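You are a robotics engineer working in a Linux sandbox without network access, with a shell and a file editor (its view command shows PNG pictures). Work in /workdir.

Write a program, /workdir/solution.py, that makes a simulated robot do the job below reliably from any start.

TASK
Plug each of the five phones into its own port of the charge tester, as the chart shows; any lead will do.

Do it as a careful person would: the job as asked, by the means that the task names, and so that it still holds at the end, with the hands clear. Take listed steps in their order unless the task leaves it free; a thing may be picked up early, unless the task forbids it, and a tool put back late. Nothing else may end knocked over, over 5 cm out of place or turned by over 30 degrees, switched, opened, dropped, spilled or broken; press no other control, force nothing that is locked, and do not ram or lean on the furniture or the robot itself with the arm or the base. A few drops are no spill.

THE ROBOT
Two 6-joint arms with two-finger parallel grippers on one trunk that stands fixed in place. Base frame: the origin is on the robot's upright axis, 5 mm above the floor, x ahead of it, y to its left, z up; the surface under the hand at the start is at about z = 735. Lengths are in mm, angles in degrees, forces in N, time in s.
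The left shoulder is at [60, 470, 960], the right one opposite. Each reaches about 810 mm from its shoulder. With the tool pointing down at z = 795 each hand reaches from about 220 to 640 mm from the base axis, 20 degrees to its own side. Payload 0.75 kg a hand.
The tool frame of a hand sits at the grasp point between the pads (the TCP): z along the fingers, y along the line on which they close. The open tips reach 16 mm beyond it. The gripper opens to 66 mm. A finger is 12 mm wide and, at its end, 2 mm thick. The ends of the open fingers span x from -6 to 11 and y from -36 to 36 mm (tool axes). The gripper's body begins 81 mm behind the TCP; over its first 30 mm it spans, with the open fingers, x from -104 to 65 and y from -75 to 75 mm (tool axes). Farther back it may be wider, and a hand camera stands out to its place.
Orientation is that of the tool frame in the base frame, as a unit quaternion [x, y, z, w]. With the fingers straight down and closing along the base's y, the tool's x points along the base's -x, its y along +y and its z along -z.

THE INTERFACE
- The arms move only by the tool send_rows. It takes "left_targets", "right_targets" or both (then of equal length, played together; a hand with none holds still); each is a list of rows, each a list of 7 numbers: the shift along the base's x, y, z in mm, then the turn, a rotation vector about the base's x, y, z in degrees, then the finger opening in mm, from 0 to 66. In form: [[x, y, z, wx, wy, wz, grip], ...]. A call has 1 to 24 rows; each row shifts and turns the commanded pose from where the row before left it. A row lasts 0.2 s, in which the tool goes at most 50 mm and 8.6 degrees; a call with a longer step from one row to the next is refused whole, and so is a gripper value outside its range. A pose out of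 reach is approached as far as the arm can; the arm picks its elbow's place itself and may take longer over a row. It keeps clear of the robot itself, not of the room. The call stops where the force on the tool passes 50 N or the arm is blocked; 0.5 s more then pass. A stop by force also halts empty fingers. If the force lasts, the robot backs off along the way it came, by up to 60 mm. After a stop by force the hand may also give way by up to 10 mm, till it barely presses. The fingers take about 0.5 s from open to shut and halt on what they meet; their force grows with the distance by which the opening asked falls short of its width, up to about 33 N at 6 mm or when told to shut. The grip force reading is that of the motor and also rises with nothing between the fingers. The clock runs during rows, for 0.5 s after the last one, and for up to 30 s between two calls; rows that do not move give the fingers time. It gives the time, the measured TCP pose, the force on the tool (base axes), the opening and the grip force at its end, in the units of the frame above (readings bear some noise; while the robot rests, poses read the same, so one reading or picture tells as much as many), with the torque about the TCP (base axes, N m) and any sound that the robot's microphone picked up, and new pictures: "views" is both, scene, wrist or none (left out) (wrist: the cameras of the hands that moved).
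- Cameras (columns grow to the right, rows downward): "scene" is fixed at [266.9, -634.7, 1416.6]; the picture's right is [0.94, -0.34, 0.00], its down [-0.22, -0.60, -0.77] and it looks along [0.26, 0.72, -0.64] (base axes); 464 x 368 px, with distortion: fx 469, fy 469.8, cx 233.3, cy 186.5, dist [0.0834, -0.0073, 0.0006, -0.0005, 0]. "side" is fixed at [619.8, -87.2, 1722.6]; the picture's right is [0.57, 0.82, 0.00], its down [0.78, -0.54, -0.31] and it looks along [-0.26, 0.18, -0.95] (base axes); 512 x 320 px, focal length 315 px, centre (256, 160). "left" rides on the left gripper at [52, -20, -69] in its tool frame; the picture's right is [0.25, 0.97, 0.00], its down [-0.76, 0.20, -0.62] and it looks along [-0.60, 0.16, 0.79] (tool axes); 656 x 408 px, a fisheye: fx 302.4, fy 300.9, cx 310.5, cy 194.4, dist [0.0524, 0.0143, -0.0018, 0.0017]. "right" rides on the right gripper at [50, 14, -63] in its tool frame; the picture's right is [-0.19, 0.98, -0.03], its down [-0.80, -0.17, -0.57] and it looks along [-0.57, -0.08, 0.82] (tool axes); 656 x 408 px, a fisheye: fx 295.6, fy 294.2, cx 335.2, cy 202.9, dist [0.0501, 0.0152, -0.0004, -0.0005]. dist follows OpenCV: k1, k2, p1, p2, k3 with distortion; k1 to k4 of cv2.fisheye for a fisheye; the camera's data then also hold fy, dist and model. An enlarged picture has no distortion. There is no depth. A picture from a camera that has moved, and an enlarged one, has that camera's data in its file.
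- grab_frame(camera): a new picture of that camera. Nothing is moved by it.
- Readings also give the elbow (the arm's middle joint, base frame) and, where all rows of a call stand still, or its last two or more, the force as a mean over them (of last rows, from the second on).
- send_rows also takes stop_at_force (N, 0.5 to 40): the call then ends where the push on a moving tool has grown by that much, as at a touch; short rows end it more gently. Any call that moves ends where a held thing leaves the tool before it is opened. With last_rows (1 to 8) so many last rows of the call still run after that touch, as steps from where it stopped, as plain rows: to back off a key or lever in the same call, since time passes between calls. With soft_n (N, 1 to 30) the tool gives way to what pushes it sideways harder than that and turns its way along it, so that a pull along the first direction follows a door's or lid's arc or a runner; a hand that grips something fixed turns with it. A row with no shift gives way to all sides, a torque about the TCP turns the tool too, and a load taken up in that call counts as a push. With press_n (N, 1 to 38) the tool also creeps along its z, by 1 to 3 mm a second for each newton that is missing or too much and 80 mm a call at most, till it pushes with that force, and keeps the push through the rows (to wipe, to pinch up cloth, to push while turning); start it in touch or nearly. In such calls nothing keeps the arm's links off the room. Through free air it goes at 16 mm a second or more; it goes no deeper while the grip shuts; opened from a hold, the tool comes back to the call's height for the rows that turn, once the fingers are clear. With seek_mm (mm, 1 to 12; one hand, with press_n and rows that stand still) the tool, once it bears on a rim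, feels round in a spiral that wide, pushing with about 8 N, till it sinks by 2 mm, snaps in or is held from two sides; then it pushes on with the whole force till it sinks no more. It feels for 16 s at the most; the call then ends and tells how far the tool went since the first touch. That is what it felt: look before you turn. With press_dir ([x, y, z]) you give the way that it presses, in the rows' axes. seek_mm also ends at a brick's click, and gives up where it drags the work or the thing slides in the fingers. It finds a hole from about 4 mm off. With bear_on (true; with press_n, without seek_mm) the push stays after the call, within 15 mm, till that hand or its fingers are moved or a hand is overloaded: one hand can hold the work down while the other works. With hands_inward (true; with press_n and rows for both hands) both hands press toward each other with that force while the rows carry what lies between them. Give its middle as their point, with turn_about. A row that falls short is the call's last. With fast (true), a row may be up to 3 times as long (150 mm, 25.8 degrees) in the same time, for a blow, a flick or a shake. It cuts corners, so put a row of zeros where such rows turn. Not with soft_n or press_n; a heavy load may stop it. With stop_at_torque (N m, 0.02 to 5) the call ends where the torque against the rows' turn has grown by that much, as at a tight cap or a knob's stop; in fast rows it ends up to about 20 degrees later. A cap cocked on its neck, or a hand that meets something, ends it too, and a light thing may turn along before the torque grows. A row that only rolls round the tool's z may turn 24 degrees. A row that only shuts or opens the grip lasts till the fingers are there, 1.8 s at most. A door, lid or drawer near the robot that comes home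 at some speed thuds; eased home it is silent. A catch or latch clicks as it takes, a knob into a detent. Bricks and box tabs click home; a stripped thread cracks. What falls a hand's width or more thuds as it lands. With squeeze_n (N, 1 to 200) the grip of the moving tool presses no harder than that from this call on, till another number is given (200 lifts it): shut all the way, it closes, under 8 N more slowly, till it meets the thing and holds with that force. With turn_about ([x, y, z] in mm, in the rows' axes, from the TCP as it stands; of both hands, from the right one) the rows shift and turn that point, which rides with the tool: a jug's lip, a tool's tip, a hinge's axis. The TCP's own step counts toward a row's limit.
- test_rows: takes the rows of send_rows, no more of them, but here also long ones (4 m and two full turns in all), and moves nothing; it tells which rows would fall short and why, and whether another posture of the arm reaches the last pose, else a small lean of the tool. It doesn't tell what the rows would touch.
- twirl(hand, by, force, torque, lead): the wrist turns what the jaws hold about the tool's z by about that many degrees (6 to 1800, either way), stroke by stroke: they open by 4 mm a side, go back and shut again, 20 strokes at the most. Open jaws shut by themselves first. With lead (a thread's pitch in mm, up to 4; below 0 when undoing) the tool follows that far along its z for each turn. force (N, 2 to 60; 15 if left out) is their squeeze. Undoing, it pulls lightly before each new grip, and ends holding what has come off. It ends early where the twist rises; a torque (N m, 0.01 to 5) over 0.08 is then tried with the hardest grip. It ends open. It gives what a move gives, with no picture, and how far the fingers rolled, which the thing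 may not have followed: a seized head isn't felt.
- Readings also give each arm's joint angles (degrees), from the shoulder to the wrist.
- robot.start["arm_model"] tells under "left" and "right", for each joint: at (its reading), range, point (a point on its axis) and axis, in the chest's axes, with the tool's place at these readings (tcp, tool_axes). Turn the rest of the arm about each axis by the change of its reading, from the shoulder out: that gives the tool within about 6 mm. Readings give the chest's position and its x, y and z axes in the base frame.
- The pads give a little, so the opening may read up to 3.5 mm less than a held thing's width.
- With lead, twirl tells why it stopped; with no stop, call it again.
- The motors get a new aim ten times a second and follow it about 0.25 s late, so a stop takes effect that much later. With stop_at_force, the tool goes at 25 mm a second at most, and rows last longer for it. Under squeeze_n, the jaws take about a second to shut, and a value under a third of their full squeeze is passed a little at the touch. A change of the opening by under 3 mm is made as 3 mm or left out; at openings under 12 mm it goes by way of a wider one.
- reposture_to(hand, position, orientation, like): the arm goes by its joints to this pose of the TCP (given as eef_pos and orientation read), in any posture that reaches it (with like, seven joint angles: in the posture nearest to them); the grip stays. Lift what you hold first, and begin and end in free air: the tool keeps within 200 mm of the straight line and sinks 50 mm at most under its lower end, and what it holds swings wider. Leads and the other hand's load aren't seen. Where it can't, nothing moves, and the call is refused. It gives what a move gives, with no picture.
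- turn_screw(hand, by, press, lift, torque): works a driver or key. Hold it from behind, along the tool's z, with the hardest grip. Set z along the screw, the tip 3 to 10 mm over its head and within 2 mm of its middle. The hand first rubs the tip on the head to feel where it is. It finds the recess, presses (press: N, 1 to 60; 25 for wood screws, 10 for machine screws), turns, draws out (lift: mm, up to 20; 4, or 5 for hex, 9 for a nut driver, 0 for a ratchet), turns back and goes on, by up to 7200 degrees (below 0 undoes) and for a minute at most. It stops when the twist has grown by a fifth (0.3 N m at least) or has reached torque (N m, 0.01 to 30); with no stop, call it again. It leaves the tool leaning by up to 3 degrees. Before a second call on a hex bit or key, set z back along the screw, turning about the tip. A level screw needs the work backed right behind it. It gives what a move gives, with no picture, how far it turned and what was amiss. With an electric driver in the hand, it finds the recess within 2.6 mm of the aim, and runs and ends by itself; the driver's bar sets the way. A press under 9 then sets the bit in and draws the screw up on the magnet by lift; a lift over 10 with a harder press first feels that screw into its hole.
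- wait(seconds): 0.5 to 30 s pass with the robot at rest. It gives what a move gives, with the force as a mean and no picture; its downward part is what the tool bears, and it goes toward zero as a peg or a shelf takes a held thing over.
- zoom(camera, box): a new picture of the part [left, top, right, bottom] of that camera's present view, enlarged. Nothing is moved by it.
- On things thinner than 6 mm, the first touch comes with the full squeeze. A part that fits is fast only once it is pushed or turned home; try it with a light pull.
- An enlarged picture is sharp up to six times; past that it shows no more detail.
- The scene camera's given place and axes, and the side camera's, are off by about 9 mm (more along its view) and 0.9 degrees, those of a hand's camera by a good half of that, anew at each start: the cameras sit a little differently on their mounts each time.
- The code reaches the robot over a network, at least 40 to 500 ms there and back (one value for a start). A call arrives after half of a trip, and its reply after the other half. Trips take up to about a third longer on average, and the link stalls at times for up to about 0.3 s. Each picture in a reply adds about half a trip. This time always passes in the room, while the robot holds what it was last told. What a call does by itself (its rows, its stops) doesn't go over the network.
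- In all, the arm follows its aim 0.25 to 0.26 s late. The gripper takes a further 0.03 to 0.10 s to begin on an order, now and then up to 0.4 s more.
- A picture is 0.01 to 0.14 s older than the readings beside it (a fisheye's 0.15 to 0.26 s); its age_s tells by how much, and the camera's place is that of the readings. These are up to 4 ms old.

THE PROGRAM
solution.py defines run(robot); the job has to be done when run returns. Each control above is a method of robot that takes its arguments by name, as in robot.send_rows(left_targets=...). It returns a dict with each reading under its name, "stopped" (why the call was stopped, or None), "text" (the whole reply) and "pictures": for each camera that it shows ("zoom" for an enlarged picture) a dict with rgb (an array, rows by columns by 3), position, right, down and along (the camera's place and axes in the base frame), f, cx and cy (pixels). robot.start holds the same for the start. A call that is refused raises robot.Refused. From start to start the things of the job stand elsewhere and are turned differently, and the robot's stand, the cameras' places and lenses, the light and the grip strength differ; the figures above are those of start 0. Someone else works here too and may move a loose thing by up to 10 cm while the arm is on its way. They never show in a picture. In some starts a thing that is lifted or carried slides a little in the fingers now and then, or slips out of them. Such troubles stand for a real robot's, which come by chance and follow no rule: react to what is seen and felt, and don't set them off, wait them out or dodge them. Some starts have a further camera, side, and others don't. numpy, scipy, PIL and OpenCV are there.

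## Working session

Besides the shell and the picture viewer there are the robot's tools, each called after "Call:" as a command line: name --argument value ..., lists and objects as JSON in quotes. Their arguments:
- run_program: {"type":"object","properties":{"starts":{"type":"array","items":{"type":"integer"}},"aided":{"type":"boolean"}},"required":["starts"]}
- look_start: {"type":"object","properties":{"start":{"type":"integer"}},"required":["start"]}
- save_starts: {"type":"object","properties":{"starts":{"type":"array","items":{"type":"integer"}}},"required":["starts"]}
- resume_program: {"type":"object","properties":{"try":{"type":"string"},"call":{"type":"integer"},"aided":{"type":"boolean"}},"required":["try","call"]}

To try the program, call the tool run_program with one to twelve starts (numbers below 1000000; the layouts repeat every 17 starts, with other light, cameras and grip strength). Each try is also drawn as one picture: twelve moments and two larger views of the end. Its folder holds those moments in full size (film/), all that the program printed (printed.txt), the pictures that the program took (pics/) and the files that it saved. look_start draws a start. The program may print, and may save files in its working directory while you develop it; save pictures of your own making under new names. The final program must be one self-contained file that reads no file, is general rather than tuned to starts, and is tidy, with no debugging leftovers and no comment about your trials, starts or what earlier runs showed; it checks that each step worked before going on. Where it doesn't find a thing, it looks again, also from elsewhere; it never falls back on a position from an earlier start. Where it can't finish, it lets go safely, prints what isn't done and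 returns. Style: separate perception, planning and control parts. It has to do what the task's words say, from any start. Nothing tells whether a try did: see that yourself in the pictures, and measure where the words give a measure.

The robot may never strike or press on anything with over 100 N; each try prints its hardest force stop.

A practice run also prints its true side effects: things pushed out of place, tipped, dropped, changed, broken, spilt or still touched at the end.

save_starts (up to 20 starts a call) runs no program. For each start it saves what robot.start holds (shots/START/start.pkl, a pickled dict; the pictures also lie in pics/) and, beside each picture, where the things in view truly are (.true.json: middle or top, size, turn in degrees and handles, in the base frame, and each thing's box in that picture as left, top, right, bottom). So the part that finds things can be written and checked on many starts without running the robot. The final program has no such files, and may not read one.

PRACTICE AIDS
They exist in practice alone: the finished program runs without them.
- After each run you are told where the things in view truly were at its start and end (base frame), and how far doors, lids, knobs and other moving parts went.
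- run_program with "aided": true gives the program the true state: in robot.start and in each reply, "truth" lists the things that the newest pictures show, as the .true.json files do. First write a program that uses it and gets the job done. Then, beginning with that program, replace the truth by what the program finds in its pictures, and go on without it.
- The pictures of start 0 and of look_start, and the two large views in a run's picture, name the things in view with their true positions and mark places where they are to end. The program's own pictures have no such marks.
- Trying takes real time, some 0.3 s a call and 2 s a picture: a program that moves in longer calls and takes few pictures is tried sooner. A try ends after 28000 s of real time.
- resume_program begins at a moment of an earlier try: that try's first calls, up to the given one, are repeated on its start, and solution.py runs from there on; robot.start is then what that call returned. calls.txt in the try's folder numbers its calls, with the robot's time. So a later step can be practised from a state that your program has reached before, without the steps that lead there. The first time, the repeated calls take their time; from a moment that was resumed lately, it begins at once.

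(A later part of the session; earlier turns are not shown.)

View /workdir/tmp/m.png

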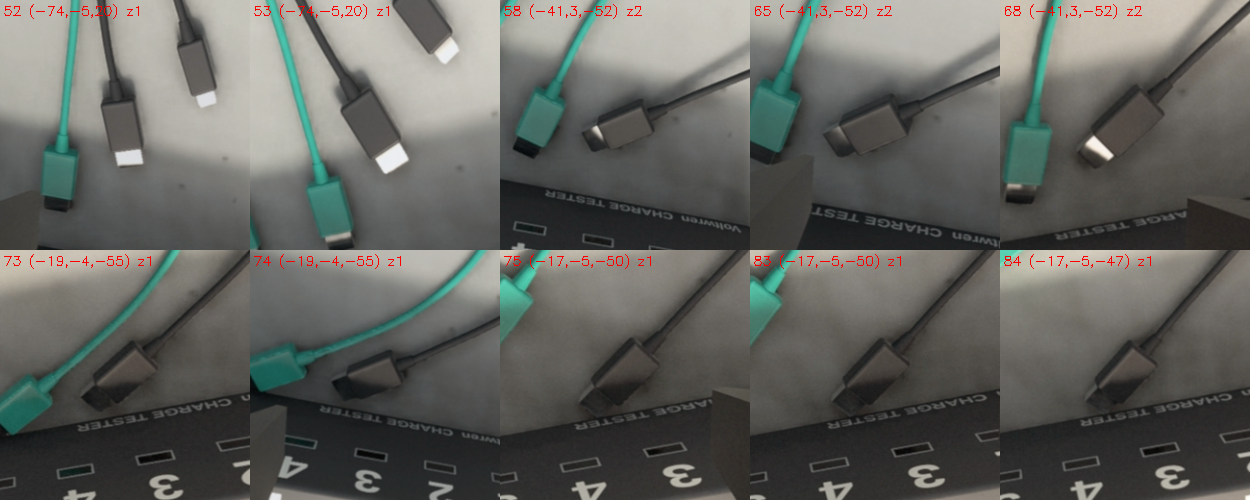

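```bash
cd /workdir && ls && wc -l src/*.py
```

```text
__pycache__
dev
mk.sh
pics
runs
shots
solution.py
src
src_v1
src_v3
src_v4
src_v5
src_v6
src_v7
src_v8
src_v9
start0
tmp
   175 src/a_geometry.py
   271 src/b_vision.py
   219 src/c_model.py
   485 src/d_find.py
   419 src/e_plan.py
   179 src/f_arm.py
   130 src/g_survey.py
   264 src/h_handle.py
   165 src/i_job.py
    15 src/z_run.py
  2322 total
```

```bash
cd /workdir && cat src/d_find.py
```

```text
# ======================================================================================================================
# Perception: finding things
# ======================================================================================================================

TABLE_GUESS = 737
PHONE_SOCKET_HEIGHT = 39.5
CORD_STEP = 8
ODD_TILTS = ((0, 28, 0), (0, 48, 0), (65, 0, 0), (-65, 0, 0))


def in_sight(view, points, margin=0):
    to_tool = inverse(view.tool)
    hidden = Fingers(view.opening - 2 * margin).hide(apply(to_tool, view.eye), apply(to_tool, points))
    return view.shows(points) & ~hidden


class BehindFingers:
    """A shape, less what the fingers hide of it. What lies beyond the picture's edge counts a little against it."""

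    def __init__(self, shape, frame, view):
        self.shape, self.frame, self.view = shape, frame, view

    def outline(self, eye):
        points, tangents, weights = self.shape.outline(eye)
        placed = apply(self.frame, points)
        shares = np.select([in_sight(self.view, placed), self.view.shows(placed)], [1, 0.01], 0.2)
        return points, tangents, weights * shares


def find_fingers(views):
    """Where the fingers are seen, in the frame in which the tool is thought to be."""
    sights = [(view, Fingers(view.opening)) for view in views]
    for view in views:
        view.camera = inverse(view.tool) @ view.camera
    rough = align(sights, np.eye(4), [5, 5, 5, 0, 0, 0, 0], count=500)
    return align(sights, rough.frame, [0.5, 0.5, 0.5, 0.7, 0.7, 0.7, 0])


def find_rims(view, kind, height, headings):
    fits = [align([(view, kind.rim)], frame, [1, 1, 0, 0, 0, 7, 0.07], count=80)
            for frame in scan(view, kind.rim, height, headings, tiles=5, most=20)]
    return [fit for fit in fits if fit.quality > 0.42]


def find_ports(views):
    """Five evenly spaced rims in a row, from left to right, each as (view, place); None if there are none."""
    found = [(view, fit.place) for view in views
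             for fit in find_rims(view, WIDE, TABLE_GUESS + Rig.PORT_HEIGHT, [-20, -7, 7, 20])]
    places = np.array([place for _, place in found])
    best, least = None, 7
    for first, last in itertools.permutations(places, 2):
        length = np.linalg.norm(first - last)
        if 3.2 < length / Rig.PORT_PITCH < 5 and first[1] - last[1] > 0.75 * length:
            gaps = np.linalg.norm(np.linspace(first, last, 5)[:, None] - places, axis=2)
            if gaps.min(1).sum() < least:
                best, least = [found[index] for index in gaps.argmin(1)], gaps.min(1).sum()
    return best


def case_colour(view, frame):
    return np.median(view.colours(apply(frame, grid((0,), (-18, -14, -10, 10, 14, 18), (-2, 0, 2)))), 0)


def find_phones(view, rig):
    """The sockets of phones that lie in line with the ports, each as (place, colour of the case)."""
    found = []
    for fit in find_rims(view, SLIM, rig.table + PHONE_SOCKET_HEIGHT, [heading_of(rig.frame)]):
        behind, across, _ = apply(inverse(rig.frame), fit.place)
        case = case_colour(view, fit.frame)
        mouth = np.median(view.colours(apply(fit.frame, grid((0,), (-3, -1, 1, 3), (-0.7, 0, 0.7)))), 0)
        if abs(behind) < 22 and abs(across) > 100 and case.max() > 1.25 * mouth.max() + 8:
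            found.append((fit.place, case))
    return found


def find_socket(view, socket, scale, spread, least=0.7):
    """The fit of a socket near its expected place, or None where too little of it shows."""
    if in_sight(view, apply(socket.frame, socket.kind.rim.lines[0] * 1.2)).mean() < least:
        return None
    shape = BehindFingers(socket.kind.rim, socket.frame, view)
    fit = align([(view, shape)], socket.frame, [0, spread, spread, 0.7, 0, 0, 0.02], scale, count=400)
    return fit if fit.quality > 0.47 else None


def is_empty(view, socket, scale):
    fit = find_socket(view, socket, scale, 2.5)
    return fit is not None and fit.quality > 0.55


def find_slide(view, socket, scale):
    """How far a phone with an empty socket has slid along its rack."""
    slides, sights = np.arange(-65, 6, 2.5), [(view, socket.kind.rim)]
    fits = [align(sights, socket.frame @ pose((slide, 0, 0)), [1, 1.2, 0, 0, 0, 1, 0], scale, count=60)
            for slide in slides]
    merits = [fit.quality + 0.06 * (abs(slide) < 3) for fit, slide in zip(fits, slides)]
    slide = apply(inverse(socket.frame), fits[np.argmax(merits)].place)[0]
    return slide if max(merits) > 0.45 and slide < -3 else 0


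def chroma(colour):
    """Hue and saturation as a point in a plane."""
    hue, saturation, _ = cv2.cvtColor(np.float32([[colour]]), cv2.COLOR_RGB2HSV)[0, 0]
    return saturation * np.array([np.cos(np.radians(hue)), np.sin(np.radians(hue))])


def read_chart(view):
    """The colours of the chart's column of five swatches, from the top down; None if it doesn't show."""
    plain = (np.linalg.norm(view.edges(1), axis=2) < 0.25).astype(np.uint8)
    _, labels, stats, middles = cv2.connectedComponentsWithStats(plain, connectivity=4)
    patches = []
    for label in np.flatnonzero((stats[:, 4] > 150) & (stats[:, 4] < 9000)):
        sides = sorted(cv2.minAreaRect(np.argwhere(labels == label))[1])
        if stats[label, 4] > 0.78 * sides[0] * sides[1] and 1.4 * sides[0] < sides[1] < 4.5 * sides[0]:
            patches.append(label)
    down = -unit(view.camera[2, :2])
    best, least = None, 0.1
    for top, bottom in itertools.permutations(patches, 2):
        span = middles[bottom] - middles[top]
        if unit(span) @ down > 0.8:
            gaps = np.linalg.norm(np.linspace(middles[top], middles[bottom], 5)[:, None] - middles[patches], axis=2)
            column = np.array(patches)[gaps.argmin(1)]
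            unevenness = gaps.min(1).max() / np.linalg.norm(span)
            if unevenness < least and stats[column, 4].max() < 2.2 * stats[column, 4].min():
                colours = [np.median(view.rgb[labels == label], 0) for label in column]
                if min(np.linalg.norm(chroma(a) - chroma(b)) for a, b in itertools.combinations(colours, 2)) > 0.1:
                    best, least = colours, unevenness
    return best


def match_colours(swatches, cases):
    """For each swatch, the index of the phone of that colour."""
    costs = [[np.sum((chroma(swatch) - chroma(case)) ** 2) for case in cases] for swatch in swatches]
    return linear_sum_assignment(costs)[1]


@dataclass(eq=False)
class Plug:
    """A loose plug, as found in a view from above or as measured in two.

    Its marks are the spots near it and its cord where something else lies, in its flat frame.
    """
    kind: Kind
    colour: str
    frame: np.ndarray
    scale: float
    table: float = 0
    merit: float = 0
    view: View = None
    measured: bool = False
    cord: np.ndarray = None
    marks: np.ndarray = None

    @property
    def place(self):
        return self.frame[:3, 3]

    @property
    def half(self):
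        return self.kind.plug.half * self.scale

    @property
    def flat(self):
        """The pose that it would have if it lay flat on the table."""
        return level((*self.place[:2], self.table + self.half[2]), heading_of(self.frame))

    @property
    def perched(self):
        """Whether it, or its cord, rests on other cords."""
        return self.place[2] - self.table > np.abs(self.frame[2, 1:3]) @ self.half[1:] + 3 or abs(self.frame[2, 0]) > 0.17

    @property
    def on_edge(self):
        return abs(self.frame[2, 1]) > 0.9

    @property
    def corners(self):
        x, y, z = self.half
        return apply(self.frame, grid((-x - 5, 0, x + 5), (-y, y), (z,)))

    @property
    def footprint(self):
        x, y, _ = self.half
        return apply(self.frame, grid(np.arange(-x, x + 6), np.linspace(-y, y, 14), (0,)))

    @property
    def pivot(self):
        """The place on the cord round which the plug swings when it is moved."""
        return self.cord[np.linalg.norm(self.cord - self.place, axis=1).argmax()]

    def overlaps(self, other):
        return np.linalg.norm(self.place - other.place) < 11

    def repeats(self, others):
        return any(self.kind is other.kind and self.overlaps(other) for other in others)

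    def off_cord(self, points):
        spine = np.vstack([self.place, self.cord])[:, :2]
        return KDTree(np.linspace(spine[:-1], spine[1:], 8).reshape(-1, 2)).query(points[:, :2])[0]

    def __str__(self):
        return f"{self.colour} {self.kind.name} plug"


def table_colour(view, place):
    spots = grid(np.arange(-35, 36, 5), np.arange(-35, 36, 5), (-4,)) + place
    colours = view.colours(spots)[view.shows(spots)]
    return np.median(colours[colours.sum(1) >= np.percentile(colours.sum(1), 40)], 0)


def colour_name(colours, table):
    hue, saturation, value = cv2.cvtColor(np.float32([[np.median(colours, 0) / (table + 1)]]), cv2.COLOR_RGB2HSV)[0, 0]
    if saturation < 0.25 or saturation * value < 0.14:
        return "black" if value < 0.63 else "white"
    names = ("red", "orange", "yellow", "green", "blue", "purple", "pink", "red")
    return names[np.searchsorted((12, 40, 75, 202, 242, 305, 345), hue)]


def follow_cord(view, start, heights):
    """Points along the cord that leaves a sleeve's end backwards, at given heights, and how clearly it shows."""
    own = np.median(view.colours(apply(start, grid(np.arange(-4, 8), (-0.5, 0.5), (0,)))), 0)
    tolerance = 0.45 * np.linalg.norm(table_colour(view, start[:3, 3]) - own) + 22
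    turns = np.array([-32, -21, -12, -5, 0, 5, 12, 21, 32])
    paths, headings, merits = start[None, None, :3, 3], np.array([heading_of(start) + 180]), np.zeros(1)
    for height in heights:
        paths, merits = np.repeat(paths, len(turns), 0), np.add.outer(merits, -(turns / 60) ** 2).ravel()
        headings = np.add.outer(headings, turns).ravel()
        along, across, _ = rotation(np.outer(headings, (0, 0, 1)))[:, None].transpose(3, 0, 1, 2)
        pieces = paths[:, -1:] * (1, 1, 0) + (0, 0, height) + along * np.linspace(2, CORD_STEP, 4)[:, None]
        normals = -doubled(unit(view.project(pieces[:, -1]) - view.project(pieces[:, 0])))[:, None]
        rims = [(sample(view.edges(2), view.project(pieces + across * side)) * normals).sum(2) for side in (1.8, -1.8)]
        likeness = np.exp(-np.sum((view.colours(pieces) - own) ** 2, 2) / tolerance ** 2)
        gains = np.where(view.shows(pieces, 6), likeness * (0.1 + 2 * np.minimum(*rims).clip(0)),
                         merits[:, None] / paths.shape[1])
        merits = merits + gains.mean(1)
        best = np.argsort(-merits)
        _, distinct = np.unique(np.c_[pieces[best, -1] // 1.5, headings[best] // 10], axis=0, return_index=True)
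        best = best[np.sort(distinct)[:150]]
        paths, headings, merits = np.concatenate([paths, pieces[:, -1:]], 1)[best], headings[best], merits[best]
    return paths[0], merits[0] / len(heights)


def sag(lengths):
    """How high a cord hangs above the table at so many mm from a plug that is plugged in."""
    part = np.clip(lengths / 150, 0, 1)
    return 2 + 39 * (1 - part) ** 3 * (1 + 3 * part)


def plug_colours(view, kind, frame, scale):
    """The colours of a plug's top and of its sleeve. The sleeve's is the surer, since the top may mirror the light."""
    x, y, z = kind.plug.half * scale
    table = table_colour(view, frame[:3, 3])
    return [colour_name(view.colours(apply(frame, spots)), table)
            for spots in (grid(np.linspace(3 - x, x - 3, 6), np.linspace(2.5 - y, y - 2.5, 5), (z,)),
                          grid(-x - np.arange(2, 9), (-0.8, 0, 0.8), (1,)))]


def judge_plug(view, rig, kind, guess, spread, doubt):
    """The plug that fits best near a guess."""
    fit = align([(view, PlainTopped(kind.plug))], guess, spread, rig.scale(kind), count=100)
    top, sleeve = plug_colours(view, kind, fit.frame, fit.scale)
    doubt += 0.12 * (top != sleeve) + 0.06 * (sleeve == "white") + 0.02 * (kind is SLIM)
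    return Plug(kind, sleeve, fit.frame, rig.scale(kind), rig.table, fit.quality - doubt, view)


def find_likenesses(view, rig, known, kind, turn=(0, 0, 0)):
    """All that looks like a loose plug of one kind at one tilt. Known plugs are looked for with care."""
    shape, scale, tilt, odd = PlainTopped(kind.plug), rig.scale(kind), pose(turn=turn), any(turn)
    height = rig.table + kind.plug.height(tilt) * scale

    def shows(frame):
        return not rig.covers(frame[:3, 3]) and in_sight(view, Plug(kind, "", frame, scale).corners).all()

    def may_be_loose(frame):
        return shows(frame) and not all(rig.holds(colour, kind) for colour in plug_colours(view, kind, frame, scale))

    frames = filter(may_be_loose, scan(view, shape, height, range(-180, 180, 10), scale, 4, 400, tilt))
    former = [level((*plug.place[:2], height), heading_of(plug.frame)) @ tilt for plug in known if plug.kind is kind]
    guesses = [(frame, 1.5) for frame in itertools.islice(frames, 25)] + [(frame, 3) for frame in filter(shows, former)]
    return [judge_plug(view, rig, kind, frame, [spread, spread, 0, 10 * odd, 6 * odd, 6, 0.015], 0.09 * odd)
            for frame, spread in guesses]


def find_plugs(view, rig, known, missing):
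    """The loose plugs in a view, each as both kinds if that is in doubt. Missing kinds are sought at odd tilts too."""
    candidates = [replace(judge_plug(view, rig, plug.kind, plug.frame, [1, 1, 0, 1, 1, 1, 0], -0.07), measured=True)
                  for plug in known if plug.measured and in_sight(view, plug.corners).all()]
    for sought in [(WIDE,), (SLIM,), *itertools.product(missing, ODD_TILTS)]:
        candidates += find_likenesses(view, rig, known, *sought)
    candidates = [plug for plug in candidates if not rig.holds(plug.colour, plug.kind)]
    plugs = []
    for plug in sorted(candidates, key=lambda plug: -plug.merit):
        least = max([0.26] + [other.merit - 0.1 for other in candidates if other.overlaps(plug)])
        if plug.merit > least and not plug.repeats(plugs):
            spine = view.project(apply(plug.frame, [(-plug.half[0] - 8, 0, 0), (0, 0, 0)]))
            neck, middle = view.on_level(spine, rig.table + 4)
            plug.cord, merit = follow_cord(view, level(neck, bearing(middle - neck)), [rig.table + 2.5] * 20)
            plug.merit += 0.25 * min(merit - 0.8, 0.15)
            plugs += [plug] * int(plug.merit > 0.28)
    return plugs


def find_marks(view, rig):
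    """The spots of the table at which something narrow lies, and for each how far it may be a shadow's fringe."""
    shrink = 1.5 * np.linalg.norm(view.on_level(view.centre, rig.table) - view.eye) / view.focal
    small = cv2.resize(view.rgb, None, fx=shrink, fy=shrink, interpolation=cv2.INTER_AREA)
    image = cv2.GaussianBlur(small, (0, 0), 0.7)
    broad, thin = (cv2.getStructuringElement(cv2.MORPH_ELLIPSE, (n, n)) for n in (35, 11))
    ground = cv2.medianBlur(image.astype(np.uint8), 75) + np.float32(1)
    share = image / np.minimum(cv2.morphologyEx(image, cv2.MORPH_CLOSE, broad) + 1, 1.1 * ground)
    grey = image.mean(2)
    contrast = cv2.morphologyEx(image / ground, cv2.MORPH_GRADIENT, np.ones((3, 3))).max(2)
    coloured = (share.min(2) < 0.72 * share.max(2)) & (np.ptp(share, axis=2) > 0.15) & (contrast > 0.2)
    bright = (grey > 1.07 * cv2.morphologyEx(grey, cv2.MORPH_OPEN, thin)) & (grey > 0.97 * ground.mean(2))
    plain = cv2.morphologyEx(np.uint8(bright | (share.max(2) < 0.52)), cv2.MORPH_OPEN, np.ones((2, 2)))
    mask = coloured | plain & (contrast > 0.07)
    _, labels, stats, _ = cv2.connectedComponentsWithStats(mask)
    rows, columns = np.nonzero(mask & (stats[labels, 4] > 60))
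    spots = view.on_level(np.c_[columns, rows] / shrink - 0.5, rig.table + 2)
    keep = in_sight(view, spots, 1) & ~rig.covers(spots, 3)
    return spots[keep], np.where(coloured[rows, columns], 1.8, 3)[keep]


def foreign_marks(view, plug, marks, fringes):
    """The marks near a plug and its cord that are part of neither."""
    distances, to_plug = plug.off_cord(marks), inverse(plug.frame)
    near = (distances > 2.6 + fringes) & (distances < 32)
    eye, spots = (apply(to_plug, points) / plug.scale for points in (view.eye, marks[near]))
    return marks[near][~np.any([part.hides(eye, spots, fringes[near]) for part in plug.kind.plug.parts], 0)]


class Bench:
    """What is known of the loose plugs and of all else that lies on the table."""

    def __init__(self, rig):
        self.rig, self.candidates, self.mistaken = rig, [], []
        self.marks, self.watched, self.hanging = np.zeros((0, 3)), [], {}

    def trace_hanging(self, view):
        for socket in self.hanging:
            if in_sight(view, apply(socket.frame, grid((-22, -36), (0,), (0,)))).all():
                heights = self.rig.table + sag(CORD_STEP * np.arange(1, 25))
                cord, merit = follow_cord(view, socket.frame @ pose((-31, 0, 0)), heights)
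                if merit > 0.5 and view.shows(cord[:11]).all():
                    self.hanging[socket] = cord

    def missing_kinds(self):
        found = [plug.kind for plug in self.loose_plugs() if plug.merit > 0.33 and plug.frame[2, 2] > 0.95]
        return [kind for kind in (WIDE, SLIM)
                if found.count(kind) < sum(socket.kind is kind and not socket.lead for socket in self.rig.sockets)]

    def is_seated(self, plug):
        """Whether what seems to lie on the table is seen where a plug sits in a socket."""
        rays = [unit(apply(socket.frame, (-13, 0, 0)) - plug.view.eye) for socket in self.hanging]
        return any(np.linalg.norm(np.cross(plug.place - plug.view.eye, ray)) < 10 + 7 * (socket.lead == plug.colour)
                   for socket, ray in zip(self.hanging, rays))

    def take_in(self, view, place, missing):
        """Bring all up to date from a view from above that is centred on a place."""
        plugs = [plug for plug in find_plugs(view, self.rig, self.candidates, missing) if not self.is_seated(plug)]
        marks, fringes = find_marks(view, self.rig)
        for plug in plugs:
            plug.merit -= 0.08 * sum(plug.repeats([other]) for other in self.mistaken)
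            others = [other.footprint for other in plugs if not other.overlaps(plug) and other.merit > 0.4]
            plug.marks = apply(inverse(plug.flat), np.vstack([foreign_marks(view, plug, marks, fringes), *others]))
        self.marks = np.vstack([self.marks[~in_sight(view, self.marks)], marks[::4]]
                               + [plug.footprint[::2] for plug in plugs])
        self.renew_candidates(view, place, plugs)
        self.trace_hanging(view)
        self.watched.append(place)

    def renew_candidates(self, view, place, plugs):
        """The middle of a view overrules what was known; elsewhere the better sighting counts."""
        central = [plug for plug in plugs if np.linalg.norm(plug.place - place) < 100]
        kept = [old for old in self.candidates
                if np.linalg.norm(old.place - place) > (100 if in_sight(view, old.corners).all() else 30)]
        self.candidates = []
        for plug in central + sorted(kept + plugs, key=lambda plug: -plug.merit):
            if plug.merit > 0.2 and not plug.repeats(self.candidates):
                self.candidates.append(plug)

    def is_fresh(self, place):
        """Whether a place was looked at from above since anything was last touched."""
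        return any(np.linalg.norm((place - other)[:2]) < 50 for other in self.watched)

    def loose_plugs(self):
        """The likeliest candidates for the ends of each lead that are not plugged in."""
        plugs = []
        for colour in sorted({plug.colour for plug in self.candidates}):
            ends = [plug for plug in self.candidates if plug.colour == colour and not self.rig.holds(colour, plug.kind)]
            pairs = [(a, b) for a, b in itertools.combinations(ends, 2) if a.kind is not b.kind and not a.overlaps(b)]
            choices = [(), *zip(ends), *pairs]
            plugs += max(choices, key=lambda choice: sum(max(end.merit - 0.25, 0.01) ** 2 for end in choice))
        return plugs


def fit_plug(views, plug, frame, spread):
    sights = [(view, BehindFingers(plug.kind.plug, frame, view)) for view in views]
    return align(sights, frame, spread, plug.scale)


def best_fit(views, plug, guesses):
    fits = [fit_plug(views, plug, guess, [2.5, 2.5, 3, 12, 9, 6, 0]) for guess in guesses]
    return max(fits, key=lambda fit: fit.quality)


def find_lying_plug(views, plug, spread):
    """A loose plug's pose in close views; None if it doesn't show.

    One that rests on cords is not where it was thought to be, but somewhere on the line along which it was seen.
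    """
    fit = fit_plug(views, plug, plug.frame, spread)
    if fit.quality < 0.56:
        pixel, heading = plug.view.project(plug.place), heading_of(plug.frame)
        guesses = [level(plug.view.on_level(pixel, plug.flat[2, 3] + rise), heading) @ tilted(roll, pitch)
                   for rise, roll, pitch in grid((2, 9, 17, 25), (0, -35, 35, -75, 75), (0, -22, 22, 45))]
        rough = best_fit([plug.view, views[-1]], plug, guesses)
        other = fit_plug(views, plug, rough.frame, [0.7, 0.7, 0.3, 1, 1, 1, 0])
        if other.quality > max(fit.quality + 0.04, 0.42):
            fit = other
    if fit.quality > 0.35:
        return fit.frame
    nudged = fit_plug(views[-1:], plug, plug.frame, [3, 3, 0.5, 6, 6, 6, 0])
    return nudged.frame if nudged.quality > 0.42 else None


def find_held_plug(view, plug, hold):
    """A held plug's pose in the tool's frame, near the one that it had; None if it doesn't show."""
    best, most = None, 0.38
    for ahead, pitch in ((0, 0), (0, -9), (0, 9), (4, 0), (-4, 0), (0, -20), (0, 20)):
        guess = view.tool @ hold @ pose((ahead, 0, 0), (0, pitch, 0))
        fit = fit_plug([view], plug, guess, [1.2, 0.3, 0.8 if ahead or pitch else 0.35, 0.8, 2.5, 0.8, 0])
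        merit = fit.quality - 0.015 * np.sqrt(np.linalg.norm(difference(fit.frame, view.tool @ hold)))
        if merit > most:
            best, most = inverse(view.tool) @ fit.frame, merit
        if most > 0.55:
            break
    return best


class Noseless:
    """The shape of a plug that is plugged in."""

    def __init__(self, shape):
        self.shape = shape

    def outline(self, eye):
        outline = self.shape.outline(eye)
        return tuple(part[outline[0][:, 0] < self.shape.half[0] + 0.2] for part in outline)


def find_seated_plug(view, socket, scale):
    """The pose of the front of a plug's body in the frame of its socket, or None if the socket is empty."""
    front = pose((socket.kind.plug.half[0] * scale, 0, 0))
    best, most = None, 0.33
    for out, turn, droop in ((0, 0, 0), (4, 0, 4), (4, 12, 4), (4, -12, 4)):
        guess = socket.frame @ pose((-out, 0, 0), (0, -droop, turn)) @ inverse(front)
        spread = [2, 1, 0.5, 1, 2, 4, 0.005] if out else [1.5, 0.8, 0.25, 1, 1, 1, 0.005]
        fit = align([(view, Noseless(socket.kind.plug))], guess, spread, scale)
        merit = fit.quality - 0.05 * (out > 0)
        if merit > most:
            best, most = inverse(socket.frame) @ fit.frame @ front, merit
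    return best


def find_stray_plug(views, socket, scale):
    """The same for a plug that hangs twisted in the mouth, or has dragged its phone out, perhaps until that tipped."""
    plug = Plug(socket.kind, socket.lead, socket.frame, scale)
    front = pose((plug.half[0], 0, 0))
    ways = [(0, 0, pitch) for pitch in (-6, -24, -42, 18)] + [(6, 0, -6)]
    if socket.kind is SLIM:
        ways += [(slide, slide / 20, -6) for slide in range(12, 70, 6)] + [*grid(range(48, 110, 6), (26,), (-17,))]
    guesses = [socket.frame @ level((-slide, 0, -drop), turn) @ tilted(roll, pitch) @ pose((-4, 0, 0))
               for (slide, drop, pitch), turn, roll in itertools.product(ways, (0, -18, 18), (0, -45, 45))]
    fit = best_fit(views, plug, guesses @ inverse(front))
    return inverse(socket.frame) @ fit.frame @ front if fit.quality > 0.42 else None


def is_home(seat, presses):
    """Whether a plug sits deep and straight. The more it has been pressed home, the less is left to the eye."""
    if seat is None:
        return False
    depth, _, _, _, pitch, turn = difference(seat, LEVEL)
    return depth > -0.8 - 0.5 * min(presses, 3) and abs(turn) < 5.5 + presses and abs(pitch) < 3 + presses / 2
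```

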